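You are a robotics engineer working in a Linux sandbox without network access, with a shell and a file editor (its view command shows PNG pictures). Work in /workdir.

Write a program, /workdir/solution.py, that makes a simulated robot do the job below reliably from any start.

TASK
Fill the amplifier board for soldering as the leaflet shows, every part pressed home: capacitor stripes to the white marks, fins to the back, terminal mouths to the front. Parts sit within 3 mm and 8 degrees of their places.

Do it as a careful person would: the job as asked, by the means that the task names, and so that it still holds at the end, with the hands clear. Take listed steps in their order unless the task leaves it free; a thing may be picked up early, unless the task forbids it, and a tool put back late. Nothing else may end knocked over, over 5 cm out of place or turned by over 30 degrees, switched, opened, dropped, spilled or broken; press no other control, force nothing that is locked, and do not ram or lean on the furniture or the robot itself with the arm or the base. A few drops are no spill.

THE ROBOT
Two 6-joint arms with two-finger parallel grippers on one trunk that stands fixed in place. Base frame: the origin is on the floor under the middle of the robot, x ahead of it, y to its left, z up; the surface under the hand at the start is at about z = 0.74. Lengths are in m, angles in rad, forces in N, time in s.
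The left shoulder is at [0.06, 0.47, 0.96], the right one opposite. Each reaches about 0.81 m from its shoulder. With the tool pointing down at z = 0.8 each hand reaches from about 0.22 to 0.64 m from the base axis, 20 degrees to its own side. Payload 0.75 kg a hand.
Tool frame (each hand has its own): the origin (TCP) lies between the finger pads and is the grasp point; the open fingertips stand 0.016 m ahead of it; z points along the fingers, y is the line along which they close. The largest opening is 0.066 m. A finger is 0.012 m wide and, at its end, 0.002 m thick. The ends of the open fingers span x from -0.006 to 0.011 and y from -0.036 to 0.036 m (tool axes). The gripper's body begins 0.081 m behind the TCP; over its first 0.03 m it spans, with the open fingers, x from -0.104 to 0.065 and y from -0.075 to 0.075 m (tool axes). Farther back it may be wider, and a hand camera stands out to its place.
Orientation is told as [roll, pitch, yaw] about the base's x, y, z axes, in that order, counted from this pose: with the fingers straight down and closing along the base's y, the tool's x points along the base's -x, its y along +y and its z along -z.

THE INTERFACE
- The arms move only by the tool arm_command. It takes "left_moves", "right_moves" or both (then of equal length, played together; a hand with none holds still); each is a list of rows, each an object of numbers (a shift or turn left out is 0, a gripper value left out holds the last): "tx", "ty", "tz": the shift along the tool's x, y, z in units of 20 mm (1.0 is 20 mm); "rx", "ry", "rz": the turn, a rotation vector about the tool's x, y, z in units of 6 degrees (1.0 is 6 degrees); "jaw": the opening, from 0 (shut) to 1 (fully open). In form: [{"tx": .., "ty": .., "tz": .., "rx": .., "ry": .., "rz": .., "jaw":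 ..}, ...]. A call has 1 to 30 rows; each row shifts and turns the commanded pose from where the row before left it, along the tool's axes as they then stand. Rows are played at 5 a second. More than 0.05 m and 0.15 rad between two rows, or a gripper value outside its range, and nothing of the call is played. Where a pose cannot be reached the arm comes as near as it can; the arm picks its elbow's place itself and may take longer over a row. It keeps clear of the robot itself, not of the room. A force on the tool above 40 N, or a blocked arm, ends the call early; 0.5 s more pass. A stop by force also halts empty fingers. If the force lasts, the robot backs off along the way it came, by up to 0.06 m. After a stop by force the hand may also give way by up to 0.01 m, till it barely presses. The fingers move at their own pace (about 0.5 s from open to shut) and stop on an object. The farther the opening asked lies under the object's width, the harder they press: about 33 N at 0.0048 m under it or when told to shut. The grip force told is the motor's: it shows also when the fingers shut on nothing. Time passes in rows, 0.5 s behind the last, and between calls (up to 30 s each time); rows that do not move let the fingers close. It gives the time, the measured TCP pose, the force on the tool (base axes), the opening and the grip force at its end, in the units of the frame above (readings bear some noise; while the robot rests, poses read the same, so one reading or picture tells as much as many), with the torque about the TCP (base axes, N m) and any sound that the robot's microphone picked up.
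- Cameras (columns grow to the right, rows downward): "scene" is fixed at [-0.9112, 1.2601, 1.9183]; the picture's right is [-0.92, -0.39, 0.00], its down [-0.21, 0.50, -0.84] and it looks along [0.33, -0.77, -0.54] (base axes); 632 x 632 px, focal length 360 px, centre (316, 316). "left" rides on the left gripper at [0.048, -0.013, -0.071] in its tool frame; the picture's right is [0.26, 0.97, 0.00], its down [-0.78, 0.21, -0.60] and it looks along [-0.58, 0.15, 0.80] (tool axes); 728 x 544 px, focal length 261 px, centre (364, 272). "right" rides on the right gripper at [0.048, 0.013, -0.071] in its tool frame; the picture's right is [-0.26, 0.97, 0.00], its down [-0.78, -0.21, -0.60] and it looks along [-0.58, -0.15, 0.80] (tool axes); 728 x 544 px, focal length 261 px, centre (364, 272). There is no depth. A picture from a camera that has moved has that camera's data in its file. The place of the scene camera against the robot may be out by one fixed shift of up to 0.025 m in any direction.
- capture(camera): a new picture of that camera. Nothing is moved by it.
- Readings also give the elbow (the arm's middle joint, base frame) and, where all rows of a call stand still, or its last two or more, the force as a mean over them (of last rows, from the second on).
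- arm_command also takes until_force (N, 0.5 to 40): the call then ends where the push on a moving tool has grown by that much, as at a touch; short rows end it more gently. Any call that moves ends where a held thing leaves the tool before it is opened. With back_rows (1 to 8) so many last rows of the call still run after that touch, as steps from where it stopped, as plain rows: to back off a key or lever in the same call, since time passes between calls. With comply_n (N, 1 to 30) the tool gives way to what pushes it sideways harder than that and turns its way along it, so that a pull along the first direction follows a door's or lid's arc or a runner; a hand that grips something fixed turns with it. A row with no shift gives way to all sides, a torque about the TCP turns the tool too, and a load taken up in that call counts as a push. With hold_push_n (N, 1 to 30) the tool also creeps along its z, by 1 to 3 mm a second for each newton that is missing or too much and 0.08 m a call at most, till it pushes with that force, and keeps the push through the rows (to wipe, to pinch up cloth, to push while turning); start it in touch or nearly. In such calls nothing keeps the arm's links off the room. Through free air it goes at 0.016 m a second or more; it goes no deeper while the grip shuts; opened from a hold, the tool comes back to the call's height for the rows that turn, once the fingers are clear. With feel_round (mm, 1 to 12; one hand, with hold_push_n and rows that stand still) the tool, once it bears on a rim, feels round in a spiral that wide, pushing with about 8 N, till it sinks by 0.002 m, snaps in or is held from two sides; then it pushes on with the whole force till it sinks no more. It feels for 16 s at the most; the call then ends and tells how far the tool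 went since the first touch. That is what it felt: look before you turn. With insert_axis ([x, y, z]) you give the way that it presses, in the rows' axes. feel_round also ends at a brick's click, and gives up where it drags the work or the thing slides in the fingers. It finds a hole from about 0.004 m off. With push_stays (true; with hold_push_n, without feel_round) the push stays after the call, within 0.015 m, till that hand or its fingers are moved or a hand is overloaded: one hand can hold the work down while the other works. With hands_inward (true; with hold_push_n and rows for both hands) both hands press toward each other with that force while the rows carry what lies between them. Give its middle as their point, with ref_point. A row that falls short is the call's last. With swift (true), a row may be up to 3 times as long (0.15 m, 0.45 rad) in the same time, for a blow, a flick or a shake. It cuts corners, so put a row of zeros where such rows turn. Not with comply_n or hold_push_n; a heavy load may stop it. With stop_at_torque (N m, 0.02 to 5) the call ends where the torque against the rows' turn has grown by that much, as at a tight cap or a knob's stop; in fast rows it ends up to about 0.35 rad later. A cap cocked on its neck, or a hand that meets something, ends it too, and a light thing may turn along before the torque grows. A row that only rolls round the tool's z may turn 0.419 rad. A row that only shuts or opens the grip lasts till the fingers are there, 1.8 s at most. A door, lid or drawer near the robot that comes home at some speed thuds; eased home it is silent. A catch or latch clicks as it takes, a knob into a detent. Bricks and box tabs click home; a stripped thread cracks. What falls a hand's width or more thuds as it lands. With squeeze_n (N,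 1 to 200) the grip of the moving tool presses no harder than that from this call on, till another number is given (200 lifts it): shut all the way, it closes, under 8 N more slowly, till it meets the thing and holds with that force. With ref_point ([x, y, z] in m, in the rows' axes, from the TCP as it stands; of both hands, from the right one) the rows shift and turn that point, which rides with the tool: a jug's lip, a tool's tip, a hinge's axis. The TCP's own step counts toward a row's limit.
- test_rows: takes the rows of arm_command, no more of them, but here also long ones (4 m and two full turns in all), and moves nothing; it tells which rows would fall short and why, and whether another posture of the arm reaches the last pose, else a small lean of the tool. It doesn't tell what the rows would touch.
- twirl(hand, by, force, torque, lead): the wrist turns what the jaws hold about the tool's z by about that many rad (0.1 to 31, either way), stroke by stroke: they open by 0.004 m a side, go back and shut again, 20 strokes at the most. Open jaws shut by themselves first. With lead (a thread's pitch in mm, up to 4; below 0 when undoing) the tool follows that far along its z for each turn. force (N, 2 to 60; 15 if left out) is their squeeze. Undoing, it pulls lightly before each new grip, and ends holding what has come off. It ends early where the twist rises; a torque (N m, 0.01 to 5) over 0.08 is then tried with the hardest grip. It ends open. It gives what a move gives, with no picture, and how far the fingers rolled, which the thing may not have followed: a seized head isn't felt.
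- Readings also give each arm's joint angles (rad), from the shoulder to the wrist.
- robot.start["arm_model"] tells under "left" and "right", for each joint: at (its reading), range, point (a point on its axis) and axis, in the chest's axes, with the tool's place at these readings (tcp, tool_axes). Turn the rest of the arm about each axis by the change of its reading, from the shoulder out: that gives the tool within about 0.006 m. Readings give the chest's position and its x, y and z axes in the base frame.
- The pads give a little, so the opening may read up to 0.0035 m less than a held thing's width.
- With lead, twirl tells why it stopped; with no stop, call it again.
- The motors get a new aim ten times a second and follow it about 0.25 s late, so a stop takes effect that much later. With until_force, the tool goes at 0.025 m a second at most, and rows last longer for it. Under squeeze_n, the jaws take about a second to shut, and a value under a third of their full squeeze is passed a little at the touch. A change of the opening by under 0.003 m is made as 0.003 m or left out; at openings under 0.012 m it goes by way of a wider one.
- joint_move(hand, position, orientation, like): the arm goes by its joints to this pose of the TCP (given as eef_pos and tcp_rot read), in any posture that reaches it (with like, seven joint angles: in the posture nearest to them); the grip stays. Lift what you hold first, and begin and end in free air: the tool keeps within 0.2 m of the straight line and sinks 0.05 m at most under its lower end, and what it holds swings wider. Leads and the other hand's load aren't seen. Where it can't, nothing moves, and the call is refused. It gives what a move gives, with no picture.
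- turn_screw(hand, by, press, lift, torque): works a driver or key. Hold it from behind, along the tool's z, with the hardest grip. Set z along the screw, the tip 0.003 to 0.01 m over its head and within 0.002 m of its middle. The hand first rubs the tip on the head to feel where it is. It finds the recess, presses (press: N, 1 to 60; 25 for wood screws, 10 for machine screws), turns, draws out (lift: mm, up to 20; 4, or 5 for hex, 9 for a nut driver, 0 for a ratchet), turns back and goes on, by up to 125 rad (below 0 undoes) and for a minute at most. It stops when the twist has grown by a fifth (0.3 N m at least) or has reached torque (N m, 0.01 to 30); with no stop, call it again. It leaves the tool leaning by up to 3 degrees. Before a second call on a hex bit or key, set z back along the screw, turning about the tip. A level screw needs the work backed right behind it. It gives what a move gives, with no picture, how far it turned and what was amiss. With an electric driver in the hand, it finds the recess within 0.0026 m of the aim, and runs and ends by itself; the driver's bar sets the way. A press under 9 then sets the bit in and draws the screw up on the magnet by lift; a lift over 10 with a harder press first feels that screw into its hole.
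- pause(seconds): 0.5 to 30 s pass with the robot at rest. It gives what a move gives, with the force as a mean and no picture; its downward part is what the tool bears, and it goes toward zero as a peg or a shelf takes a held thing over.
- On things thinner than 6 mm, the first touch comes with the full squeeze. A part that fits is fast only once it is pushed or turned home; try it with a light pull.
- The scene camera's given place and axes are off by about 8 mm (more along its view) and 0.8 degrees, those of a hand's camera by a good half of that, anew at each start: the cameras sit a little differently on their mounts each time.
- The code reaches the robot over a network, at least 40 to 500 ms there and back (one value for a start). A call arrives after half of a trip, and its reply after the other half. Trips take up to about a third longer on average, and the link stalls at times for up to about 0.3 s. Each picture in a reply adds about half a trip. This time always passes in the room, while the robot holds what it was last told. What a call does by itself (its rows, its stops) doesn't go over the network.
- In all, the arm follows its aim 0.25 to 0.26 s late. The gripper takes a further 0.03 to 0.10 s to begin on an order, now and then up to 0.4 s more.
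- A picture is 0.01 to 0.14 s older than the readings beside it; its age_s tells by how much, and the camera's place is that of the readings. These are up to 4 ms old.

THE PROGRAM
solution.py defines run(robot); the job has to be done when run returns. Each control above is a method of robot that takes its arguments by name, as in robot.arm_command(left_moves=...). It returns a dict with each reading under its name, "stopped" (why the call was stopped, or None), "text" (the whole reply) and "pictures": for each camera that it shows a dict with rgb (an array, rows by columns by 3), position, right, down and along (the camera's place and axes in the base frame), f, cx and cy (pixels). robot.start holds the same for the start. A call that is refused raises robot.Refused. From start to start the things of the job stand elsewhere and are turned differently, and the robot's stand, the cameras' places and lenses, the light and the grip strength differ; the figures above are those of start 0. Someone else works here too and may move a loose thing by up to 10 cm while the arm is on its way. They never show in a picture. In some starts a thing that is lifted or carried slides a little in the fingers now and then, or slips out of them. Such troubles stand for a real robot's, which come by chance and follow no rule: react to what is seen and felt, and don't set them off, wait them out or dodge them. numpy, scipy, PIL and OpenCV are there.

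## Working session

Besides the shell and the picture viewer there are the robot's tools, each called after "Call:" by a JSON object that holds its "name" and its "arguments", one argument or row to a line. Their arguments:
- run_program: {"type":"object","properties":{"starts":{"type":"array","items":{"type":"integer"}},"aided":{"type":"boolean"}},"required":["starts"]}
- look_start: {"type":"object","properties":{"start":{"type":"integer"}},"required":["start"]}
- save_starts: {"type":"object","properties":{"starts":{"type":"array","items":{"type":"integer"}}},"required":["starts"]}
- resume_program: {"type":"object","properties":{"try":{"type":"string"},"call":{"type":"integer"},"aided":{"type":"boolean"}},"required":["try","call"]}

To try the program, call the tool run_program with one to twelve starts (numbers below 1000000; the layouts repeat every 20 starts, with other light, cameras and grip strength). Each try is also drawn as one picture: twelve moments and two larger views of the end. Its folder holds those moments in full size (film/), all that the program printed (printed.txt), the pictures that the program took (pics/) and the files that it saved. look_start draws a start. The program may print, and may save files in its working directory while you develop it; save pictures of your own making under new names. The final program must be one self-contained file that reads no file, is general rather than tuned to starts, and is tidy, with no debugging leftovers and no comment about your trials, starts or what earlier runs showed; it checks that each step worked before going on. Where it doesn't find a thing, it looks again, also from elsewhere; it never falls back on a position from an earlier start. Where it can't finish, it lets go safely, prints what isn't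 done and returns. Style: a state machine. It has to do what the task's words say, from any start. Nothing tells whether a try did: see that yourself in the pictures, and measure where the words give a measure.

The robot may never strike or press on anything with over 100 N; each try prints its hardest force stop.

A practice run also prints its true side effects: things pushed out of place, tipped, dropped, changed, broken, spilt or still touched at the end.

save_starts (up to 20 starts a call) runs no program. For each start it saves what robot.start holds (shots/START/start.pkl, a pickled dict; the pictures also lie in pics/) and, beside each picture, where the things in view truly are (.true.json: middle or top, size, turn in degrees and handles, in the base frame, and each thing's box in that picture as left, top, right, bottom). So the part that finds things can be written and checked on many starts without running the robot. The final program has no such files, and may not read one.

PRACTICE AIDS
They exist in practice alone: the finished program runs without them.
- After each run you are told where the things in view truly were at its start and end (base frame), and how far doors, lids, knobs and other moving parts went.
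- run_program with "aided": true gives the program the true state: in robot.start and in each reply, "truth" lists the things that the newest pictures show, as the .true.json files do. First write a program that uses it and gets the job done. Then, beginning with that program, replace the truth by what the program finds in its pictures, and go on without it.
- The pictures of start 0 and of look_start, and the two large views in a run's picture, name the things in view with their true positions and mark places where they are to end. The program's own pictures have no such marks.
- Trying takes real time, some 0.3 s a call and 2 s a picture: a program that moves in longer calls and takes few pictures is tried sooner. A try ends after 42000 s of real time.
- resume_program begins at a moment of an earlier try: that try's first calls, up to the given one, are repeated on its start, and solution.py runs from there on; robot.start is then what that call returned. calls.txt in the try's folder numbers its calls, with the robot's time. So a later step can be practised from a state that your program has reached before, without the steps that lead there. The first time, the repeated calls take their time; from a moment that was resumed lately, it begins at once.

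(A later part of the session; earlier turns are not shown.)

```bash
cd /workdir/dev && cat src/50_sight* src/60_grips*
```

```text
# ---------------------------------------------------------------- seeing

READING_NOISE, FINGER_NOISE = spread(0.2 * MM, 0.8e-3), spread(0.3 * MM, 0.2 * DEG)
SEEN = 0.36     # the share of its edges that a part shows at least
STANDING = spread(mm(0.6, 1.5, 0.3), np.array([0.7, 0.7, 2.5]) * DEG)     # how well the pose of a part in its slot is known


def tints(rgb):
    """How clearly colours are the board's green, the tray's blue and the strips' pink, each from 0 to 1."""
    red, green, blue = np.moveaxis(rgb / (rgb.sum(-1, keepdims=True) + 30), -1, 0)
    excess = (green - np.maximum(red, blue) - 0.02, blue - np.maximum(red, green) - 0.02, np.minimum(red - green - 0.04, blue - green + 0.065))
    return np.clip(np.array(excess) / 0.04, 0, 1)


def find_by_colour(view, shape):
    """The rough pose of a flat shape whose front faces the robot, or None where too little of it shows."""
    cell, half = 4 * MM, 120
    xs, ys = np.arange(0.15, 0.95, cell), np.arange(-0.75, 0.75, cell)
    plane = np.stack([*np.meshgrid(xs, ys, indexing="ij"), np.full((len(xs), len(ys)), shape.LEVEL)], -1)
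    maps = (np.vstack([tints(view.colours(view.project(plane)[0])), np.ones((1, len(xs), len(ys)))]) * view.usable(plane)).astype(np.float32)
    model = np.zeros((4, 2 * half + 1, 2 * half + 1), np.float32)
    for tint, low, high, weight in shape.PATCHES:
        (x0, y0), (x1, y1) = np.rint(mm(low, high) / cell).astype(int) + half
        model[tint, x0:x1 + 1, y0:y1 + 1] = weight
    best, found = 0.08 * np.maximum(model, 0).sum(), None
    model[3] = -0.3 * np.maximum(model, 0).sum(0)       # what is in view and lacks its colour counts against a pose
    for yaw in range(-60, 61, 3):
        turn = cv2.getRotationMatrix2D((half, half), yaw, 1)
        score = sum(cv2.filter2D(seen, -1, cv2.warpAffine(wanted, turn, wanted.shape), borderType=cv2.BORDER_CONSTANT)
                    for seen, wanted in zip(maps, model) if wanted.any())
        if score.max() > best:
            best, found = score.max(), pose(plane[np.unravel_index(score.argmax(), score.shape)], rot(yaw * DEG * EZ))
    return found


class Fixture:
    """The tray or the amplifier board: a rough pose, and a step from it that the calibration holds."""

    def __init__(self, shape, calibration, columns):
        self.shape, self.calibration, self.columns = shape, calibration, columns
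        self.rough, self.lost = None, True

    @property
    def frame(self):
        return nudged(self.rough, self.calibration.state[self.columns])

    def doubt(self, shift, turn):
        """It may have slid by about this much."""
        self.calibration.doubt(self.columns.start, (shift, shift, 0, 0, 0, turn))

    def restart(self, rough):
        self.rough = rough
        self.calibration.state[self.columns.start + np.array([0, 1, 5])] = 0
        self.doubt(40 * MM, 6 * DEG)

    def seen_from(self, arm, joints):
        """Its pose in a camera's frame, and how the calibration's state moves it."""
        camera, slope = arm.camera_at(joints)
        slope = -slope
        slope[:, self.columns] = lever(camera[:3, 3] - self.frame[:3, 3])
        return inv(camera) @ self.frame, both(camera[:3, :3].T) @ slope


class Part:
    """A part, with its pose relative to its holder: the tray, an arm or the board."""

    def __init__(self, kind, holder, where):
        self.kind = kind
        self.give(holder, where)

    def give(self, holder, where):
        self.holder, self.relative = holder, inv(holder.frame) @ where

    @property
    def where(self):
        return self.holder.frame @ self.relative


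class Scene:
    """What is known of the bench, and the looks that keep it up to date."""

    def __init__(self, robot):
        self.robot, self.calibration = robot, Calibration()
        self.arms = [Arm(robot, name, self.calibration) for name in ("left", "right")]
        self.tray, self.board = Fixture(Tray, self.calibration, Calibration.TRAY), Fixture(Board, self.calibration, Calibration.BOARD)
        self.parts = []

    def fixtures(self):
        return [(fixture.frame, fixture.shape.solids) for fixture in (self.tray, self.board) if fixture.rough is not None]

    def bodies(self, without=None):
        return [(part.where, part.kind.solids) for part in self.parts if part is not without]

    def obstacles(self, without=None):
        around = [] if self.tray.rough is None else [(self.tray.frame, Tray.surroundings)]
        return self.bodies(without) + self.fixtures() + around

    def snapshot(self, arm, fingers=False):
        """Take a picture with this hand's camera and mask the fingers in it. The fingers can tell how the camera sits on the hand."""
        for _ in range(3):      # again while the arm is still coming to rest
            picture, before = self.robot.capture(camera=arm.name)["pictures"][arm.name], arm.told
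            arm.refine(camera_pose(picture) @ inv(arm.told_mount))
            if np.linalg.norm(arm.told[:3, 3] - before[:3, 3]) < 1.5 * MM:
                break
        view = View(picture, np.eye(4))
        self.calibration.doubt(arm.first, 2e-4 + 2e-3 * np.abs(arm.joints - arm.last_look))
        arm.last_look = arm.joints
        if fingers:
            self.sight(view, arm.seen_from_camera, FINGER_NOISE, Hand.outline(arm.gap), 40, 0.7, 12)
        mask = np.zeros(view.free.shape, np.uint8)
        for finger in Hand.fingers(arm.gap):
            pixels = view.project(apply(inv(arm.mount), finger))[0]
            cv2.fillConvexPoly(mask, cv2.convexHull(np.clip(pixels, -3000, 3000).astype(np.int32)), 1)
        view.free = cv2.dilate(mask, np.ones((7, 7), np.uint8)) == 0
        return view

    def sight(self, view, predict, noise, edges, fewest=100, needed=0.45, tries=1):
        """Fit a thing's edges and learn from that. Returns whether they fit, or None where too few are in view."""
        def outline(view, step):
            rows = carried(step @ predicted, edges)
            return rows[view.usable(rows[:, 0:3])]

        view.camera = np.eye(4)
        predicted, slope = predict()
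        covariance = 2 * self.calibration.expected(slope, 2 * noise)
        fit = fit_pose([view], outline, np.eye(4), covariance)
        for step in np.random.default_rng(0).multivariate_normal(np.zeros(6), covariance / 2, tries - 1):
            if fit.agreement < needed + 0.1:
                fit = max(fit, fit_pose([view], outline, np.eye(4), covariance, start=nudged(np.eye(4), step)), key=lambda each: each.evidence)
        view.fits.append(fit)
        if fit.count < fewest:
            return None
        if fit.agreement > needed:
            known = np.linalg.inv(covariance)
            self.calibration.learn(Sighting(predict, noise, fit.frame @ predicted, np.linalg.inv(fit.covariance) - known, known @ difference(fit.frame, np.eye(4))))
        return fit.agreement > needed

    def sight_fixture(self, arm, view, fixture):
        frame, eye = fixture.frame, (arm.tool @ arm.mount)[:3, 3]
        edges = fixture.shape.outline(apply(inv(frame), eye))
        edges = edges[np.linalg.norm(apply(frame, edges[:, 0:3]) - eye, axis=1) < 0.45]
        points = apply(frame, edges[:, 0:3])
        edges = edges[unhidden(eye, points, self.fixtures(), -0.2 * MM) & unhidden(eye, points, self.bodies(), 0.7 * MM)]
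        fits = self.sight(view, partial(fixture.seen_from, arm, arm.joints), READING_NOISE, edges)
        view.camera = arm.tool @ arm.mount
        return fits

    def look(self, arm, fingers=False):
        """Take a picture and learn from the fixtures in it. Returns the view."""
        view = self.snapshot(arm, fingers)
        at_strips = abs(apply(inv(self.tray.frame), arm.tool[:3, 3])[1]) > 0.16
        near, far = (self.tray, self.board) if at_strips else (self.board, self.tray)
        self.sight_fixture(arm, view, far)
        fits = self.sight_fixture(arm, view, near)
        if fits is False:
            near.doubt(6 * MM, 2 * DEG)
            fits = self.sight_fixture(arm, view, near)
        near.lost = fits is False
        return view

    def survey(self, arm):
        """Find both fixtures by their colours from high up. Returns whether their edges confirm it."""
        view, calibration = self.snapshot(arm, fingers=True), self.calibration
        for fixture in (self.tray, self.board):
            view.camera = arm.tool @ arm.mount
            rough = find_by_colour(view, fixture.shape)
            if rough is None:
                return False
            if fixture.rough is None or fixture.lost and calibration.first_sightings is None:
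                fixture.restart(rough)
            seen, turn = inv(view.camera) @ rough, both(view.camera[:3, :3].T)
            doubt = turn @ spread(10 * MM, np.array([4, 4, 2.5]) * DEG) @ turn.T
            doubt[:3, :3] += np.outer(seen[:3, 3], seen[:3, 3]) * 0.08 ** 2
            doubt = lever(-seen[:3, 3]) @ doubt @ lever(-seen[:3, 3]).T
            calibration.learn(Sighting(partial(fixture.seen_from, arm, arm.joints), READING_NOISE, seen, np.linalg.inv(doubt)))
            fixture.lost = not self.sight_fixture(arm, view, fixture)
        return not (self.tray.lost or self.board.lost)

    def outline_of(self, kind, others):
        def outline(view, frame):
            eye = view.camera[:3, 3]
            edges = carried(frame, kind.outline(apply(inv(frame), eye)))
            edges = edges[view.usable(edges[:, 0:3])]
            return edges[unhidden(eye, edges[:, 0:3], others, -0.5 * MM)]

        return outline

    def fit_part(self, views, kind, prior, covariance, without=None):
        """Fit a part's pose; the covariance is in the part's own axes."""
        others = [body for body in self.bodies(without) if np.linalg.norm(body[0][:3, 3] - prior[:3, 3]) < 0.09] + self.fixtures()
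        turn = both(prior[:3, :3])
        return fit_pose(views, self.outline_of(kind, others), prior, turn @ covariance @ turn.T)

    def fit_either_way(self, views, kind, prior, covariance, without=None):
        """The fits of a part as it is thought to stand and turned half round, the better one first."""
        fits = [self.fit_part(views, kind, start, covariance, without) for start in (prior, prior @ HALF_TURN)[:1 + kind.polar]]
        return sorted(fits, key=lambda fit: -fit.evidence)

    def scan(self, views, seat, kinds):
        """The kind and the fit of the likeliest part within 8 mm of a seat, along its slot; None where there is none."""
        frame = self.tray.frame @ pose(seat)
        views = sorted((view for view in views if view.usable(apply(frame, corners_of((-8, -15, 0), (8, 15, 25)))).mean() > 0.7),
                       key=lambda view: np.linalg.norm(view.camera[:3, 3] - apply(frame, mm(-70, 0, 90))))[:3]
        steps = np.outer(np.arange(-8, 8.1, 0.5) * MM, np.r_[frame[:3, 1], 0, 0, 0])
        guesses = []
        for kind in kinds:
            for start in (frame, frame @ HALF_TURN)[:1 + (kind is TRANSISTOR)]:
                outlines = [(view, self.outline_of(kind, [])(view, start)) for view in views[:2]]
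                score = sum(Profiles(view, edges, frame[:3, 3], 24).score(steps, 1.0) for view, edges in outlines if len(edges) > 3)
                start = nudged(start, steps[np.argmax(score)])
                if views and not self.bare(views, kind, start):
                    guesses.append((np.max(score), kind, start))
        guesses.sort(key=lambda guess: -guess[0])
        fits = [(kind, self.fit_either_way(views, kind, start, STANDING)[0]) for _, kind, start in guesses[:3]]
        return max((pair for pair in fits if pair[1].evidence > 0), key=lambda pair: pair[1].evidence, default=None)

    @staticmethod
    def bare(views, kind, frame):
        """Whether all views show the strip's pink where the middle of this part would be."""
        points = apply(frame, kind.height / 2 * EZ + np.mgrid[-2:3:2, -3:4:3, 0:1].reshape(3, -1).T * MM)
        return all(tints(view.colours(view.project(points)[0]))[PINK].mean() > 0.55 for view in views if view.usable(points).all())

    def find_parts(self, views, side):
        """The kinds and fits of what the views seem to show on this side of the tray."""
        found = [self.scan(views, mm(x, y, Tray.CRADLE_SEAT), [FUSE]) for x, y in Tray.CRADLES if y * side > 0]
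        found += [self.scan(views, mm(x, side * y, Tray.TOP), PINNED) for x in Tray.ROWS for y in np.arange(Tray.SLOT[0] + 11, Tray.SLOT[1], 14)]
        return list(filter(None, found))

    def lacking(self, kind):
        return sum(place[0] is kind for step in LEAFLET for place in step) - sum(part.kind is kind for part in self.parts)

    def take_stock(self, found):
        """Add the parts that aren't known yet; one that the leaflet doesn't ask for has to show more clearly."""
        for kind, fit in sorted(found, key=lambda pair: -pair[1].evidence):
            clear = fit.agreement > (SEEN if self.lacking(kind) > 0 else SEEN + 0.2)
            if clear and clearance(apply(fit.frame, kind.skin), self.bodies()) > 0:
                self.parts.append(Part(kind, self.tray, fit.frame))


# ---------------------------------------------------------------- choosing grips

PLAY_ROUND_PART = 8 * MM    # how much wider than the part the fingers open
PRESS_SPARE = 0.075         # what the shoulder's aim needs beyond its place to press a part home


def hand_axes(heading, lean):
    """The tool's axes with the fingers leaning toward a heading; in degrees."""
    return rot(heading * DEG * EZ) @ rot(-lean * DEG * EY) @ DOWN


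def clearance(points, bodies, enough=0.02):
    """How near the points come to the bodies."""
    least = enough
    for frame, solids in bodies:
        local = apply(inv(frame), points)
        if len(solids) <= 3 and np.abs(local).max(1).min() > 0.045 + enough:
            continue
        for solid in solids:
            near = local[local[:, 2] < solid.height + least]
            if len(near):
                least = min(least, solid.distance(near).min())
    return least


class Grip:
    """A way to hold a part: the tool's pose in the part's frame."""

    def __init__(self, tool, width, cost=0.0):
        self.tool, self.width, self.cost = tool, width, cost
        self.opening = max(width + PLAY_ROUND_PART, 14 * MM)


@lru_cache(maxsize=None)
def upright_grips(kind):
    """All grips from above, the best first: those that lean little and hold low."""
    heights = [4.5] if kind is FUSE else np.arange(9, kind.height / MM - 3, 4)
    grips = [Grip(pose(mm(*middle, height), hand_axes(heading + turn, lean)) @ pose(-Hand.PAD), width * MM,
                  cost + abs(lean) + 0.8 * (height - heights[0]) + 3 * (lean < 0))
             for heading, middle, width, cost in kind.holds for turn in (0, 180) for lean in range(-30, 61, 3) for height in heights]
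    return sorted(grips, key=lambda grip: grip.cost)


class Place:
    """A place on the board: its seats, which are one or both ways round, and the part that is pressed home in it."""

    def __init__(self, kind, x, y):
        seat = pose(mm(x, y, FUSE_SEAT if kind is FUSE else 0))
        self.kind, self.seats = kind, [seat] if kind.polar else [seat, seat @ HALF_TURN]
        self.part, self.failures = None, 0


class Errand:
    """One carry: an arm takes a part with a grip and sets it on a seat of the tray or the board."""

    def __init__(self, part, arm, grip, fixture, seat):
        self.part, self.arm, self.grip, self.fixture, self.seat = part, arm, grip, fixture, seat

    @property
    def goal(self):
        return self.fixture.frame @ self.seat


class Planner:
    """Finds the arm and the grip with which a part can be taken where it is and set down where it is wanted."""
    NEEDED, WANTED = 1.8 * MM, 4 * MM

    def __init__(self, scene, part):
        self.scene, self.part = scene, part
        self.obstacles = scene.obstacles(part)

    def cost(self, arm, grip, frame, spare=0.03, needed=NEEDED):
        """What it costs to have the hand there with this grip; infinite where it can't be."""
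        tool = frame @ grip.tool
        joints = arm.posture(tool, spare)
        if joints is None or arm.posture(raised(tool, 45 * MM), 0.0) is None:
            return np.inf
        room = clearance(apply(tool, Hand.points(grip.opening, arm.mount)), self.obstacles, self.WANTED)
        return np.inf if room < needed else 5 * (self.WANTED - room) / MM + 30 * max(0.75 - joints[2], 0) + 0.5 * abs(joints[5])

    def options(self, grips, frames, spare=0.03):
        """The ways to hold the part in one of these poses, the cheapest first, as (cost, arm, grip, number of the pose)."""
        found, cheapest = [], np.inf
        for grip in grips:
            if grip.cost > cheapest + 45:
                break
            for arm in self.scene.arms:
                for number, frame in enumerate(frames):
                    found.append((grip.cost + self.cost(arm, grip, frame, spare), arm, grip, number))
                    cheapest = min(cheapest, found[-1][0])
        return sorted((option for option in found if option[0] < np.inf), key=lambda option: option[0])

    def cheapest(self, options, frame, bound=np.inf):
        """The cheapest of the options that suit another pose as well, with its cost in all."""
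        found = None
        for option in options:
            cost, arm, grip, _ = option
            if cost >= bound:
                break
            cost += self.cost(arm, grip, frame)
            if cost < bound:
                found, bound = option, cost
        return found, bound

    def free_seats(self):
        """The seats on the tray that have room for the part."""
        kind, tray, others = self.part.kind, self.scene.tray.frame, self.scene.bodies(self.part)
        spots = [mm(x, side * y, Tray.TOP) for x in Tray.ROWS for side in (-1, 1) for y in range(Tray.SLOT[0] + 20, Tray.SLOT[1] - 19, 25)]
        spots = [mm(x, y, Tray.CRADLE_SEAT) for x, y in Tray.CRADLES] if kind is FUSE else spots
        seats = [pose(spot) @ turn for spot in spots for turn in (np.eye(4), HALF_TURN)]
        return [seat for seat in seats if clearance(apply(tray @ seat, kind.skin), others) > 12 * MM]

    def puts(self, place):
        return self.options(upright_grips(self.part.kind), [self.scene.board.frame @ seat for seat in place.seats], PRESS_SPARE)

    def route(self, place, puts):
        """The first errand on the way to a place on the board: straight there, or to a seat on the tray for a new grip."""
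        part, tray = self.part, self.scene.tray
        put, _ = self.cheapest(puts, part.where)
        if put:
            return Errand(part, put[1], put[2], self.scene.board, place.seats[put[3]])
        takes, errand, bound = self.options(upright_grips(part.kind), [part.where]), None, np.inf
        for stop in self.free_seats() if takes else ():
            put, second = self.cheapest(puts, tray.frame @ stop, bound - takes[0][0] / 2)
            take, first = self.cheapest(takes, tray.frame @ stop, 2 * (bound - second)) if put else (None, None)
            if take:
                errand, bound = Errand(part, take[1], take[2], tray, stop), first / 2 + second
        return errand


def next_errand(scene, places, parts):
    """Pair parts of one kind with places so that the grips are good, and plan for the first place. None where there is no way."""
    planners = [Planner(scene, part) for part in parts]
    puts = [planners[0].puts(place) for place in places]
    costs = np.empty((len(places), len(parts)))
    for (i, j), _ in np.ndenumerate(costs):
        distance = np.linalg.norm((scene.board.frame @ places[i].seats[0] - parts[j].where)[:3, 3])
        costs[i, j] = min(planners[j].cheapest(puts[i], parts[j].where)[1], 150) + 200 * distance ** 2 - 1000 * (distance < 10 * MM)
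    costs[0] -= 1000        # the first place gets a part even where there are too few
    partner = linear_sum_assignment(costs)[1][0]
    routes = (planners[j].route(places[0], puts[0]) for j in sorted(range(len(parts)), key=lambda j: j != partner))
    return next(filter(None, routes), None)
```

```bash
cd /workdir/dev && cat src/70_hands* src/80_job*
```

```text
# ---------------------------------------------------------------- moving among the things

class Trouble(Exception):
    """A step didn't work."""


class Worker:
    """The moves of one arm among the things on the bench."""
    ROOM = 15 * MM          # kept to all things on the way
    GRIP_MOMENT = 0.04      # N m that a part bears without swinging between the fingers

    def __init__(self, scene, arm):
        self.scene, self.arm = scene, arm

    @property
    def held(self):
        return next((part for part in self.scene.parts if part.holder is self.arm), None)

    def travel(self, goal, opening=None):
        """Go to a pose in free air, over whatever stands between."""
        arm, part = self.arm, self.held
        end = arm.posture(goal)
        if end is None:
            raise Trouble("a pose is out of reach")
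        points = Hand.points(max(arm.gap, opening or 0), arm.mount)
        if part:
            points = np.vstack([points, apply(part.relative, part.kind.skin)])
        obstacles = self.scene.obstacles(part)
        for lift in (0, 0.05, 0.1, 0.16, 0.24):
            rise = lift * np.eye(6)[1]
            path = arm.sweep(arm.joints - rise, end - rise)
            if all(clearance(apply(arm.tool_at(joints), points), obstacles, self.ROOM) >= self.ROOM for joints in path[:-1]):
                break
        if lift:
            path = arm.sweep(arm.joints, arm.joints - rise) + path + arm.sweep(end - rise, end)
        if not arm.follow(path, opening, still=2):
            raise Trouble("the arm was stopped on its way")

    def visit(self, frame, place, heading=0, lean=0, opening=Hand.OPENING):
        """Bring the hand to a place in a frame, leaning further if its reach asks for that. Returns whether it got there."""
        goals = (frame @ pose(place, hand_axes(heading, lean + more)) for more in (0, 10, -10, 20, 30))
        goal = next((goal for goal in goals if self.arm.posture(goal) is not None), None)
        if goal is not None:
            self.travel(goal, None if self.held else opening)
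        return goal is not None

    def stand_by(self):
        """Get out of the other arm's way, well above the bench."""
        place = np.array([0.38, 0.42 * self.arm.side, BENCH + 0.26])
        if np.linalg.norm(self.arm.tool[:3, 3] - place) > 0.05:
            self.visit(np.eye(4), place)

    def go(self, goal, stride=20 * MM, learn=True):
        """Go straight to a pose."""
        path = self.arm.line(goal, stride)
        if path is None or not self.arm.follow(path, learn=learn):
            raise Trouble("the arm was stopped")

    def rise(self, height, stride=8 * MM):
        self.go(raised(self.arm.tool, height), stride, learn=False)

    def miss(self, goal, point):
        """How far a point of the tool is from where it is in the goal's pose."""
        return apply(self.arm.tool, point) - apply(goal, point)

    def trim(self, goal, point, across, along, tries=6):
        """Move until a point of the tool is within so much of its goal, sideways and in height. Returns what is left."""
        for _ in range(tries):
            miss = self.miss(goal, point)
            if np.hypot(*miss[:2]) < across and abs(miss[2]) < along:
                break
            self.go(raised(goal, miss[2]) if abs(miss[2]) < along else goal)
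        return self.miss(goal, point)

    def spot(self, part):
        """Look for a part where it is thought to stand, and note how it does. Returns whether it is there."""
        views = [self.scene.look(self.arm)]
        for doubt in (STANDING, 6 * STANDING):
            fits = self.scene.fit_either_way(views, part.kind, part.where, doubt, part)
            if fits[0].agreement > SEEN:
                part.give(part.holder, fits[0].frame)
                return True
        return False

    def check_held(self, slide=0.5 * MM, pivot=2 * DEG):
        """Look how the part lies between the fingers."""
        arm, part = self.arm, self.held
        if arm.gap < 2 * MM:
            raise Trouble(f"the {part.kind.name} has left the fingers")
        views = [self.scene.look(arm)]
        about = lever(part.relative[:3, 3] - Hand.PAD)
        slope = both(part.relative[:3, :3].T) @ about
        fits = []
        for doubt in (spread((slide, 0.4 * MM, slide), (1.5 * DEG, pivot, 1.5 * DEG)), spread(mm(2.5, 0.5, 2.5), np.array([3, 10, 3]) * DEG)):
            fits.append(self.scene.fit_part(views, part.kind, part.where, slope @ doubt @ slope.T, part))
            if fits[-1].agreement > 0.5:
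                break
        best = max(fits, key=lambda fit: fit.evidence)
        if best.agreement < SEEN:
            raise Trouble(f"the {part.kind.name} isn't seen between the fingers")
        part.give(arm, best.frame)

    def astray(self, goal, leeway):
        """How far the held part's feet are beside their seat, as a share of the leeway along the seat's x and y."""
        feet = self.held.kind.feet
        return np.linalg.norm((apply(inv(goal) @ self.held.where, feet) - feet).mean(0)[:2] / leeway)

    def land(self, goal, leeway):
        """Lower the held part until its feet touch their seat."""
        part = self.held
        tool, feet, depth = goal @ inv(part.relative), apply(part.relative, part.kind.feet.mean(0)), part.kind.depth
        for _ in range(6):
            self.trim(raised(tool, depth + 7 * MM), feet, 1.0 * MM, 2.5 * MM, 5)
            self.go(raised(tool, depth - 2 * MM), 4 * MM, learn=False)
            if self.astray(goal, leeway) < 1:
                return
            self.go(raised(tool, depth + 7 * MM), learn=False)
        raise Trouble(f"the {part.kind.name} can't be brought over its seat")

    def press(self, goal, leeway, forces, done):
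        """Press the landed part down ever harder, keeping it upright, until done(height over its seat) holds. Returns whether it did."""
        arm, part = self.arm, self.held
        tool = goal @ inv(part.relative)
        ahead = unit(np.cross(tool[:3, 1], EZ))     # the part can swing about the closing line, so the hand has to stay over it this way
        rest = apply(tool, Hand.PAD)
        feet = apply(goal, part.kind.feet) - rest
        overhang, tall = np.clip(0, min(feet @ ahead), max(feet @ ahead)), -feet[0, 2]
        bias, forces, waits = 0.0, list(forces), 3
        pad = apply(arm.tool, Hand.PAD)
        while forces:
            drift, height = (pad - rest) @ ahead, pad[2] - rest[2]
            bias = np.clip(bias - 700 * np.sign(drift) * max(abs(drift) - 0.5 * MM, 0), -3, 3)
            brace = np.sign(overhang) * max(forces[0] * abs(overhang) - self.GRIP_MOMENT, 0) / tall
            if not arm.press(-1.2 * drift * ahead - np.clip(height, 0, 2 * MM) * EZ, (brace + bias) * ahead - forces[0] * EZ, pad, 2):
                return False
            pad = apply(arm.tool, Hand.PAD)
            drift, height = (pad - rest) @ ahead, pad[2] - rest[2]
            if done(height):
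                return True
            stuck = height > 0.7 * part.kind.depth and (forces[0] > 18 or self.astray(goal, leeway) > 1.3)
            if stuck or abs(drift) > 4 * MM or arm.force[2] > 34:
                return False
            if abs(drift) > 1.5 * MM and waits:
                waits -= 1
            else:
                forces.pop(0)
        return False

    def ease(self):
        """Stop pressing."""
        self.arm.press(np.zeros(3), -1e-6 * EZ, apply(self.arm.tool, Hand.PAD), 2)

    def open(self):
        self.arm.play([], max(self.arm.gap + PLAY_ROUND_PART + 1 * MM, 14 * MM), still=1)


# ---------------------------------------------------------------- the job

class State(Enum):
    SURVEY = auto()         # find the tray and the board, and learn how the arms truly move
    STOCK = auto()          # find the parts
    CHOOSE = auto()         # plan the next carry
    APPROACH = auto()       # look at the part from close by
    GRASP = auto()
    CARRY = auto()
    SET_DOWN = auto()       # into a slot of the tray, for a new grip
    PRESS_HOME = auto()
    RELEASE = auto()
    RECOVER = auto()
    INSPECT = auto()
    FINISH = auto()
    DONE = auto()


class Job:
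    """The state machine. Each state is the method of its name and returns the next state."""
    TRIES = 6       # failures after which a place is left empty

    def __init__(self, robot):
        self.scene = Scene(robot)
        self.workers = [Worker(self.scene, arm) for arm in self.scene.arms]
        self.places = [Place(*place) for step in LEAFLET for place in step]
        self.place = self.errand = self.worker = None
        self.searches = 0

    def run(self):
        state = State.SURVEY
        while state is not State.DONE:
            try:
                state = getattr(self, state.name.lower())()
            except Trouble as trouble:
                print(f"{state.name.lower()}: {trouble}")
                state = State.FINISH if state is State.RECOVER or self.place is None else State.RECOVER

    def use(self, arm):
        """Make this arm the one at work; the other one stands by."""
        for worker in self.workers:
            if worker.arm is arm:
                self.worker = worker
            else:
                worker.stand_by()
        return self.worker

    def loose_parts(self, kind):
        seated = [place.part for place in self.places]
        return [part for part in self.scene.parts if part.kind is kind and part not in seated]

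    def open_places(self, kind):
        return [place for place in self.places if place.kind is kind and place.part is None and place.failures < self.TRIES]

    def survey(self):
        scene = self.scene
        for arm in scene.arms:
            worker, side = self.use(arm), arm.side
            lookouts = ((0.47, 0.15, -20), (0.40, 0.05, -10), (0.45, 0.3, -35), (0.5, 0.0, 0), (0.35, 0.2, 10))
            if not any(worker.visit(np.eye(4), (x, side * y, BENCH + 0.26), side * heading, 25) and scene.survey(arm) for x, y, heading in lookouts):
                raise Trouble("the tray and the board aren't found")
            if scene.calibration.first_sightings is not None:
                for x, y, z, heading, lean, opening in ((-15, 200, 150, 0, 10, 66), (-45, 100, 120, -25, 20, 40), (-5, 0, 120, -40, 42, 20),
                                                        (-85, 30, 120, -50, 20, 66), (-45, 140, 120, -90, 0, 66), (-15, 280, 120, 60, 0, 40)):
                    if worker.visit(scene.tray.frame, mm(x, side * y, z), side * heading, lean, opening * MM):
                        scene.look(arm, fingers=True)
        if scene.calibration.first_sightings is not None:
            scene.calibration.settle()
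        return State.STOCK

    def stock(self):
        scene = self.scene
        x, y, heading = ((0, 0, 0), (-20, 35, 15), (15, -30, -20))[self.searches % 3]
        self.searches += 1
        found = []
        for arm in sorted(scene.arms, key=lambda arm: arm is not self.worker.arm):
            worker, side, views = self.use(arm), arm.side, []
            for row, along in ((-100, 315), (-40, 315), (20, 315), (20, 245), (-40, 245), (-100, 245), (-120, 60)):
                if worker.visit(scene.tray.frame, mm(row + x, side * (along + y), 103), side * heading):
                    views.append(scene.look(arm))
            found += scene.find_parts(views, side)
        scene.take_stock(found)
        missing = any(scene.lacking(place.kind) > 0 for place in self.places)
        return State.STOCK if missing and self.searches % 3 else State.CHOOSE

    def choose(self):
        self.place = next((place for place in self.places if place in self.open_places(place.kind)), None)
        if self.place is None:
            return State.INSPECT
        parts = self.loose_parts(self.place.kind)
        self.errand = next_errand(self.scene, self.open_places(self.place.kind), parts) if parts else None
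        if self.errand is None:
            self.place.failures += 2
            return State.STOCK
        return State.APPROACH

    def approach(self):
        part, grip, worker = self.errand.part, self.errand.grip, self.use(self.errand.arm)
        planned = part.where
        worker.travel(raised(planned @ grip.tool, self.hover()), grip.opening)
        if not worker.spot(part):
            self.scene.parts.remove(part)
            raise Trouble(f"the {part.kind.name} isn't where it was")
        if part.where[:3, 0] @ planned[:3, 0] < 0:
            self.place.failures += 1
            return State.CHOOSE
        return State.GRASP

    def hover(self):
        return max(45 * MM, self.over_top() + 8 * MM)

    def over_top(self):
        """How far the hand has to be over its grip for the fingers to clear the part."""
        return self.errand.part.kind.height - apply(self.errand.grip.tool, Hand.PAD)[2] + 13 * MM

    def grasp(self):
        part, grip, worker, arm = self.errand.part, self.errand.grip, self.worker, self.errand.arm
        goal = part.where @ grip.tool
        worker.trim(raised(goal, self.over_top()), Hand.PAD, 1.5 * MM, 3 * MM)
        worker.go(goal, 6 * MM)
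        if np.linalg.norm(worker.trim(goal, Hand.PAD, 1.0 * MM, 1.5 * MM)) > 3.5 * MM:
            raise Trouble(f"the fingers don't get down to the {part.kind.name}")
        arm.play([], 0, still=1)
        if not -5 * MM < arm.gap - grip.width < 2 * MM or arm.gap < 2 * MM:
            raise Trouble(f"the fingers don't hold the {part.kind.name} as planned")
        part.give(arm, part.where)
        part.relative[1, 3] -= apply(part.relative, apply(grip.tool, Hand.PAD))[1]      # the fingers have centred it
        worker.rise(12 * MM, 4 * MM)
        worker.rise(self.hover() - 12 * MM)
        worker.check_held(0.8 * MM, 3 * DEG)
        return State.CARRY

    def carry(self):
        errand, worker = self.errand, self.worker
        worker.travel(raised(errand.goal @ inv(errand.part.relative), 45 * MM))
        worker.check_held()
        return State.PRESS_HOME if errand.fixture is self.scene.board else State.SET_DOWN

    def put(self, leeway, forces, done):
        """Land the part on its seat and press it, anew from above where that doesn't work."""
        errand, worker = self.errand, self.worker
        for _ in range(4):
            worker.go(raised(errand.goal @ inv(errand.part.relative), errand.part.kind.depth + 12 * MM), 8 * MM)
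            worker.check_held()
            worker.land(errand.goal, leeway)
            worked = worker.press(errand.goal, leeway, forces, done)
            worker.ease()
            self.scene.board.doubt(1 * MM, 0.3 * DEG)
            if worked:
                return
        raise Trouble(f"the {errand.part.kind.name} doesn't go in")

    def set_down(self):
        self.put(mm(0.9, 3), (3, 5, 7), lambda height: height < 1.0 * MM)
        return State.RELEASE

    def press_home(self):
        arm = self.errand.arm
        arm.sounds = ""
        self.put(mm(1.5, 0.7) if self.place.kind is FUSE else mm(1.3, 1.3), (5, 10, 14, 18, 22, 25, 28, 31), lambda height: "snap" in arm.sounds)
        self.place.part = self.errand.part
        return State.RELEASE

    def release(self):
        errand, worker = self.errand, self.worker
        errand.part.give(errand.fixture, errand.goal)
        worker.open()
        worker.rise(self.hover())
        if not worker.spot(errand.part):
            self.place.part = None
            self.scene.parts.remove(errand.part)
            raise Trouble(f"the {errand.part.kind.name} isn't seen on its seat")
        return State.CHOOSE

    def recover(self):
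        worker = self.worker
        self.place.failures += 1
        part = worker.held
        if part and worker.arm.gap > 2 * MM:
            worker.rise(30 * MM)
            return State.CARRY if self.place.failures < 3 else State.FINISH
        if part:
            self.scene.parts.remove(part)
        worker.open()
        worker.rise(40 * MM)
        return State.CHOOSE

    def inspect(self):
        return State.FINISH

    def finish(self):
        for worker in self.workers:
            worker.stand_by()
        left = [place.kind.name for place in self.places if place.part is None]
        print(f"Not pressed home: {', '.join(left)}." if left else "All parts are pressed home.")
        return State.DONE


def run(robot):
    Job(robot).run()
```

```bash
cd /workdir/dev && cat dbg.py lg.sh ed.py xv.py rs.py t8.py; ls; ls ../ ; ls ../runs 2>/dev/null | tail -20
```

```text
# ---- development hooks
import pickle, time, os
np.set_printoptions(precision=1,suppress=True,linewidth=200)
class D: views=[]; calls=[]; truth=None; n=0; job=None; state=''; t0=time.time(); log=open('log.txt','w'); fits=[]
def say(*a): print(*a,file=D.log,flush=True)
class Rec:
    def __init__(s,robot): s.r=robot; s.start=robot.start; s.Refused=robot.Refused
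    def __getattr__(s,k):
        def f(**kw):
            rep=getattr(s.r,k)(**kw); D.n+=1
            if rep.get('truth'): D.truth=rep['truth']
            extra=[l for l in rep['text'].split('\n') if not l.startswith(('left','right','chest','t:','taken','stops so far'))]
            if extra and extra!=['heard: snap']: say('     !',D.n,extra)
            D.calls.append((k,kw,{a:b for a,b in rep.items() if a not in('pictures','truth','text')}))
            return rep
        return f
def gdesc(T):
    R=T[:3,:3]; return 'hd %.0f ln %.0f h %.0f'%(np.degrees(np.arctan2(-R[0,1],R[1,1])),np.degrees(np.arcsin(R[2,0]*-1)),apply(T,Hand.PAD)[2]*1e3)
def truth(part):
    c=apply(part.where,mm(0,0,10)); T=[t for t in (D.truth or []) if part.kind.name.split()[-1] in t['name'] and (part.kind.name.split()[-1]!='capacitor' or part.kind.name in t['name'])]
    if not T: return ''
    t=min(T,key=lambda t:np.linalg.norm(t['centre']-c)); return t['centre'][:2],t['yaw'],t['tilt'],t['foot_top_z'][0]
def wrap(cls,name):
    def deco(g):
        f=getattr(cls,name); setattr(cls,name,lambda s,*a,**k:g(f,s,*a,**k))
    return deco
for _st in State:
    if _st is State.DONE: continue
    def _g(f,s,_n=_st.name):
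        D.state=_n; D.job=s; n=D.n
        try: r=f(s)
        except Trouble as t: say('  TROUBLE',_n,t,'call',D.n); raise
        if _n=='CHOOSE' and r is State.APPROACH:
            e=s.errand; say('%s %s %s %s %s -> %s call %d t %.0f'%(e.part.kind.name,s.place.seats[0][:2,3]*1e3,e.part.relative[:2,3]*1e3,e.arm.name,gdesc(e.grip.tool),'board' if e.fixture is s.scene.board else e.seat[:2,3]*1e3,D.n,time.time()-D.t0))
        if _n=='STOCK': say('stock',len(s.scene.parts),D.n,round(time.time()-D.t0),' '.join('%s%.0f,%.0f%s'%(p.kind.name[:4],*(p.relative[:2,3]*1e3),'f'*int(p.relative[0,0]<0)) for p in s.scene.parts if p.holder is s.scene.tray))
        if _n in('RELEASE','STOCK','FINISH'): save()
        if _n=='RELEASE' and globals().get('LIMIT') and sum(p.part is not None for p in s.places)>=LIMIT: return State.FINISH
        return r
    wrap(Job,_st.name.lower())(_g)
def save(): pickle.dump((D.views,D.calls),open('x.pkl','wb'))
def snap_parts(sc): return [(p.kind.name,p.where,isinstance(p.holder,Arm)) for p in sc.parts]
@wrap(Scene,'look')
def _(f,s,arm,fingers=False):
    c=inv(s.board.frame)@arm.tool; v=f(s,arm,fingers); D.moved=(apply(inv(s.board.frame)@arm.tool,Hand.PAD)-apply(c,Hand.PAD))*1e3; D.fits=[]
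    D.look='v%d %s mv %.1f'%(len(D.views),'/'.join('%.2f'%x.agreement for x in v.fits),np.linalg.norm(D.moved))
    D.views.append(dict(tag=D.state,camera=v.camera,gap=arm.gap,tool=arm.tool,f=v.f,hand=arm.name,truth=D.truth,n=D.n,board=s.board.frame,tray=s.tray.frame,parts=snap_parts(s),mount=arm.mount))
    if D.state in('SURVEY','STOCK') and (np.linalg.norm(D.moved)>3 or v.fits[-1].agreement<.5): say('   ',D.look,D.moved)
    return v
@wrap(Scene,'fit_part')
def _(f,s,*a,**k):
    r=f(s,*a,**k); D.fits.append('%.2f'%r.agreement); return r
def _seen(name):
    def g(f,s,*a,**k):
        part=a[0] if name=='spot' else s.held; F=part.relative
        try: return f(s,*a,**k)
        finally:
            d=difference(part.relative,F); D.views[-1]['parts']=snap_parts(s.scene)
            say('   %-5s'%D.state[:5].lower(),D.look,'fit','/'.join(D.fits),d[:3]*1e3,d[3:]/DEG,'gap %.1f'%(s.arm.gap*1e3),truth(part))
    wrap(Worker,name)(g)
_seen('spot'); _seen('check_held')
@wrap(Worker,'land')
def _(f,s,goal,across):
    n=D.n; f(s,goal,across); W=inv(goal)@s.held.where; say('     land',(apply(W,s.held.kind.feet)-s.held.kind.feet).mean(0)*1e3,rotvec(W[:3,:3])/DEG,'calls',D.n-n)
@wrap(Arm,'press')
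def _(f,s,shift,force,point,rows=1):
    r=f(s,shift,force,point,rows); e=D.job.errand
    if e.part.holder is s and np.linalg.norm(force)>1:
        T=e.goal@inv(e.part.relative); ahead=unit(np.cross(T[:3,1],EZ)); B=np.array([ahead,np.cross(EZ,ahead),EZ]); m=apply(s.tool,Hand.PAD)-apply(T,Hand.PAD)
        say('     F',B@force,'pad',B@m*1e3,'rot',B@difference(s.tool,T)[3:]/DEG,'ft',(B@s.force).round(),s.sounds)
    return r
def run(robot):
    try: Job(Rec(robot)).run()
    finally: save(); print('calls',D.n,'time',round(time.time()-D.t0))
#!/bin/bash
# compact log
sed -E 's/ +/ /g; s/\[ /[/g; s/ \]/]/g' /workdir/runs/$1*/log.txt | awk '/^ F /{sub(/ rot \[[^]]*\]/,""); print; next} /^ (appro|carry|grasp|press|set_d|relea)/{ if (($1=="carry"||$1=="appro") && "'$2'"=="") next; sub(/ [0-9.\/]+ mv/," mv"); print; next} {print}' | cut -c1-170 | awk '/^ F /{gsub(/^ F /,""); gsub(/ pad /,""); gsub(/ ft \[[^ ]* [^ ]* /," "); gsub(/\.\] *$/,""); sub(/ -?0\. -/," "); printf "%s |", $0; f=1; next} {if(f)print ""; f=0; print}'
def sub(f,a,b):
    f='/workdir/dev/'+(f if '.' in f else [x for x in __import__('glob').glob('src/%s*'%f,root_dir='/workdir/dev')][0]); s=open(f).read(); assert s.count(a)==1,(f,a,s.count(a)); open(f,'w').write(s.replace(a,b))
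def between(f,a,b,new):
    f='/workdir/dev/'+(f if '.' in f else [x for x in __import__('glob').glob('src/%s*'%f,root_dir='/workdir/dev')][0]); s=open(f).read(); assert s.count(a)==1,(f,a,s.count(a)); i=s.index(a); j=s.index(b,i) if b else len(s); open(f,'w').write(s[:i]+new+s[j:])
from core import *
import sys,glob,pickle
KINDS={k.name:k for k in(FUSE,)+PINNED}
def rundir(r): return glob.glob('/workdir/runs/%s*'%r)[0]
def loadx(r):
    V,C=pickle.load(open(rundir(r)+'/x.pkl','rb'))
    P=sorted((p for p in glob.glob(rundir(r)+'/pics/*.png') if '/000_' not in p),key=lambda p:int(p.split('/')[-1].split('_')[0]))
    caps=[i+1 for i,c in enumerate(C) if c[0]=='capture']
    for v in V: v['path']=P[caps.index(v['n'])]
    return V,C
def rgb(d): return np.array(Image.open(d['path']).convert('RGB'))
def mkview(d): return View(dict(rgb=rgb(d),f=d['f'],cx=364,cy=272),d['camera'])
def zoom(d,P=None,half=60,s=3.5,ov=True,g=0.7,board=False):
    v=mkview(d); P=apply(d['tool'],mm(0,0,15)) if P is None else P
    u,w=v.project(np.array(P))[0]; M=np.array([[-s,0,s*u+half*s],[0,-s,s*w+half*s]]); n=int(2*half*s)
    im=((cv2.warpAffine(rgb(d),M,(n,n),flags=cv2.INTER_CUBIC)/255)**g*255).astype(np.uint8)
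    def dots(Q,c):
        for p in v.project(Q)[0]@M[:,:2].T+M[:,2]:
            if np.abs(p).max()<1e4: cv2.circle(im,(int(p[0]*4),int(p[1]*4)),4,c,-1,cv2.LINE_AA,2)
    if ov:
        for name,F,held in d['parts']:
            if np.linalg.norm(F[:3,3]-P)>0.07: continue
            k=KINDS[name]; dots(apply(F,k.outline(apply(inv(F),v.camera[:3,3]))[::3,:3]),(255,255,0))
            dots(apply(F,np.array([[0,y,-PIN_LENGTH] for y in k.pins]).reshape(-1,3)),(255,0,0))
    if board:
        for b in Board.solids[3:]: dots(apply(d['board'],b.edges(apply(inv(d['board']),v.camera[:3,3]))[:,:3]),(0,255,255))
    return im
if __name__=='__main__':
    V,_=loadx(sys.argv[1]); sel=eval(sys.argv[2]) if len(sys.argv)>2 else range(len(V)); kw=eval('dict(%s)'%(sys.argv[3] if len(sys.argv)>3 else ''))
    cols=kw.pop('cols',4); mont([('%d %s'%(i,V[i]['tag']),zoom(V[i],**kw)) for i in sel],cols=cols,rot=False)
from xv import *
import time
exec(open('xlib.py').read().split('class Rec')[0])
TRUE=[(k,np.array([x-.565,y]),f) for k,x,y,f in LAYOUT]
class Fake:
    start=pickle.load(open('../shots/2/start.pkl','rb')); Refused=Exception
def masked(d):
    view=mkview(d); mask=np.zeros(view.free.shape,np.uint8)
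    for finger in Hand.fingers(d['gap']):
        cv2.fillConvexPoly(mask,cv2.convexHull(np.clip(view.project(apply(d['tool'],finger))[0],-3000,3000).astype(np.int32)),1)
    view.free=cv2.dilate(mask,np.ones((7,7),np.uint8))==0; return view
def scene_at(d,parts=True):
    sc=Scene(Fake()); sc.tray.rough=d['tray']; sc.board.rough=d['board']
    if parts: sc.parts=[Part(KINDS[n],sc.tray,F) for n,F,h in d['parts']]
    return sc
def pink(views,kind,frame):
    pts=apply(frame,(kind.skin[kind.skin[:,2]>1*MM]-kind.height/2*EZ)*0.7+kind.height/2*EZ); out=[]
    for v in views:
        u=v.usable(pts)
        if u.mean()>0.7: out.append(tints(v.colours(v.project(pts[u])[0]))[PINK].mean())
    return np.round(out,2)
if __name__=='__main__':
  for r in sys.argv[1:]:
    V,_=loadx(r); S=[v for v in V if v['tag']=='STOCK'][:14]; sc=scene_at(S[-1],False); fits={}
    scan=sc.scan
    def rec(*a):
        p=scan(*a)
        if p: fits[tuple(p[1].frame[:3,3].round(6))]=p[1]
        return p
    sc.scan=rec; t=time.time(); out=[]
    for side in (-1,1):
        views=[masked(d) for d in S if (d['hand']=='left')==(side>0)]; n=len(sc.parts); sc.take_stock(views,side)
        for p in sc.parts[n:]:
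            k,xy,f=min(TRUE,key=lambda t:np.linalg.norm(t[1]-p.relative[:2,3])); ok=k is p.kind and (not k.polar or (p.relative[0,0]<0)==bool(f)); F=fits[tuple(p.where[:3,3].round(6))]
            out.append('%s%s %.2f/%d/p%.2f'%('' if ok else 'WRONG ',p.kind.name[:4],F.agreement,F.evidence,pink(views,p.kind,p.where).mean()))
    print(r,len(sc.parts),round(time.time()-t),', '.join(out))
from rs import *
it=[]
for r in ('021_start2','021_start3','021_start6','021_start8'):
    V,_=loadx(r); S=[v for v in V if v['tag']=='STOCK' and v['hand']=='right'][:7]
    for xy in ((-75,-210),(0,-280)):
        P=apply(S[0]['tray'],mm(*xy,22)); 
        for d in sorted((d for d in S if masked(d).usable(P+mm((0,12,0),(0,-12,0))).all()),key=lambda d:np.linalg.norm(d['camera'][:3,3]-P-mm(-70,0,80)))[:3]:
            it.append(('',zoom(d,P,half=40,s=3,ov=False)))
mont(it,cols=6,rot=False)
ba1.py
ba2.py
ba3.py
ba4.py
cl.py
core.py
dbg.py
e1.py
e2.py
e3.py
e4.py
ed.py
em1.py
fing.pkl
fing.py
fing2.py
hm.py
id1.py
kin.py
kk.py
lg.sh
lib0.py
mk.sh
mont.py
obs1.pkl
obs2.pkl
old
pa.py
pcb_ortho.png
pl1.py
pl2.py
pl3.py
plot.py
pm0.py
poses1.pkl
pv.py
rp.py
rp1.py
rp2.py
rs.py
rs2.py
src
st1.py
st2.py
st3.py
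st4.py
st5.py
t1.py
t2.py
t3.py
t4.py
t5.py
t6.py
t7.py
t8.py
vis0.py
wm.pkl
wm0.py
x1.py
x2.py
x3.py
x4.py
x5.py
x5lib.py
x6.py
x7.py
x8.py
xlib.py
xv.py
dev
log.txt
pics
runs
shots
solution.py
start0
013_start2
014_start2
015_start2
016_start2
017_start2
017_start3
018_start100
018_start101
018_start102
018_start103
018_start104
018_start105
018_start106
018_start107
019_start106
020_start2
021_start2
021_start3
021_start6
021_start8
```

```bash
cd /workdir/dev && python3 t8.py && ls -la /tmp/m.png && cat core.py mont.py xlib.py | head -80
```

```text
-rw-r--r-- 1 agent agent 1263987 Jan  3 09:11 /tmp/m.png
import glob,os
_d=os.path.dirname(os.path.abspath(__file__))
for _f in sorted(glob.glob(_d+'/src/*.py')): exec(compile(open(_f).read(),_f,'exec'))
np.set_printoptions(precision=4,suppress=True,linewidth=200)
from mont import *
def pic(d): return list(d['pictures'].values())[0]
def campose(p): return pose(p['position'],Rotation.from_matrix(np.array([p['right'],p['down'],p['along']]).T).as_matrix())
def toolpose(d,h): return pose(d[h+'_eef_pos'],Rotation.from_euler('xyz',d[h+'_tcp_rot']).as_matrix()@np.diag([-1.,1,-1]))
def overlay(view,edges,scale=2,col=(255,255,0),img=None,crop=None):
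    im=cv2.resize(view.rgb.astype(np.uint8),None,fx=scale,fy=scale,interpolation=cv2.INTER_CUBIC) if img is None else img
    if len(edges):
        uv,_=view.project(edges[:,:3])
        for u,v in (uv+0.5)*scale-0.5:
            if abs(u)<1e4 and abs(v)<1e4: cv2.circle(im,(int(round(u*4)),int(round(v*4))),3,col,-1,cv2.LINE_AA,2)
    return im
import sys,glob,pickle,numpy as np
from PIL import Image, ImageDraw
def loadlog(r):
    return pickle.load(open(glob.glob('/workdir/runs/%s*'%r)[0]+'/log.pkl','rb'))
def mont(items,out='/tmp/m.png',cols=2,rot=True,scale=1.0,crop=None):
    ims=[]
    for name,a in items:
        im=Image.fromarray(np.ascontiguousarray(a))
        if crop: im=im.crop(crop)
        if rot: im=im.rotate(180)
        if scale!=1: im=im.resize((int(im.width*scale),int(im.height*scale)),Image.LANCZOS)
        ImageDraw.Draw(im).text((4,4),str(name),fill=(255,255,0))
        ims.append(im.convert('RGB'))
    w=max(i.width for i in ims);h=max(i.height for i in ims)
    W=Image.new('RGB',(w*cols,h*((len(ims)+cols-1)//cols)))
    for i,im in enumerate(ims): W.paste(im,((i%cols)*w,(i//cols)*h))
    W.save(out)
if __name__=='__main__':
    L=loadlog(sys.argv[1])
    it=[(f"{a} {L[int(a)]['tag']}",list(L[int(a)]['pictures'].values())[0]['rgb']) for a in sys.argv[2].split(',')]
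    kw=eval('dict(%s)'%(sys.argv[3] if len(sys.argv)>3 else ''))
    mont(it,**kw)


# ---- experiment helpers
import pickle, time
np.set_printoptions(precision=2,suppress=True,linewidth=200)
def orient(yaw,pitch,roll=0): return rot([0,0,yaw*DEG])@rot([roll*DEG,0,0])@rot([0,-pitch*DEG,0])@DOWN
LAYOUT=[(BIG,.64,.21,0),(BIG,.64,.35,1),(MEDIUM,.565,.21,0),(MEDIUM,.64,-.35,0),(SLIM,.49,.28,1),(SLIM,.49,-.35,0),(RESISTOR,.49,.21,0),(RESISTOR,.565,.28,0),(RESISTOR,.49,-.28,0),(RESISTOR,.565,-.35,0),(COIL,.565,.35,0),(COIL,.565,-.21,0),(TRANSISTOR,.64,.28,0),(TRANSISTOR,.64,-.21,0),(RELAY,.64,-.28,1),(RECTIFIER,.49,.35,0),(TERMINAL,.49,-.21,0),(TERMINAL,.565,-.28,1),(FUSE,.4592,.045,0),(FUSE,.4592,-.045,0)]
class Rec:
    def __init__(s,robot): s.r=robot; s.start=robot.start; s.Refused=robot.Refused; s.n=0; s.last=None; s.truth=None; s.calls=[]
    def __getattr__(s,k):
        def f(**kw):
            rep=getattr(s.r,k)(**kw); s.n+=1
            if k!='capture': s.last=rep
            if rep.get('truth'): s.truth=rep['truth']
            s.calls.append((k,kw,{a:b for a,b in rep.items() if a not in('pictures','truth')}))
            return rep
        return f
class X:
    def __init__(s,robot):
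        s.robot=Rec(robot); s.sc=Scene(s.robot); sc=s.sc
        sc.tray=pose((.565,0,.752)); sc.rough_board=pose((.574,0,.7918))
        sc.parts=[Part(k,pose((x,y,.7645 if k is not FUSE else .7584),rot(EZ*np.pi*f))) for k,x,y,f in LAYOUT]
        s.L,s.R=sc.arms; s.views=[]
    def part(s,x,y): return min(s.sc.parts,key=lambda p:np.hypot(*(p.where[:2,3]-(x,y))))
    def solve(s,arm,T):
        d=T[:3,3]-arm.shoulder; az=np.arctan2(d[1],d[0]); yaw=np.arctan2(-T[0,1],T[1,1])
        q=arm.joints_for(T,np.array([az,0.6,1.2,0,1.1,(az-yaw+np.pi)%(2*np.pi)-np.pi]))
        assert q is not None and q[2]>0.45 and q[1]<1.2,('reach',T[:3,3],q)
        return q
    def travel(s,arm,T,jaw=None): return arm.follow(arm.sweep(arm.joints,s.solve(arm,T)),jaw)
    def err(s,arm,T):
        d=difference(arm.tool,T); return np.r_[d[:3]*1e3,d[3:]/DEG]
    def go(s,arm,T,stride=0.02,**kw): return arm.follow(arm.line(T,stride),**kw)
    def settle(s,arm,T,tol=0.6,ztol=2,n=6):
        out=[]
        for i in range(n):
            e=s.err(arm,T); out.append(e[:3].round(1).tolist())
            if np.hypot(*e[:2])<tol and abs(e[2])<ztol: break
            s.go(arm,T)
        return out
    def look(s,arm,tag='',fingers=False,keep=True):
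        c=arm.tool@arm.mount; v=s.sc.look(arm,fingers); v.tag=tag; v.gap=arm.gap; v.tool=arm.tool; v.moved=difference(v.camera,c)
        if keep: s.views.append(dict(tag=tag,rgb=v.rgb.astype(np.uint8),camera=v.camera,gap=arm.gap,tool=arm.tool,f=v.f,hand=arm.name,truth=s.robot.truth,n=s.robot.n,board=s.sc.board,parts=[(p.kind.name,p.where,p.holder is not None) for p in s.sc.parts]))
```

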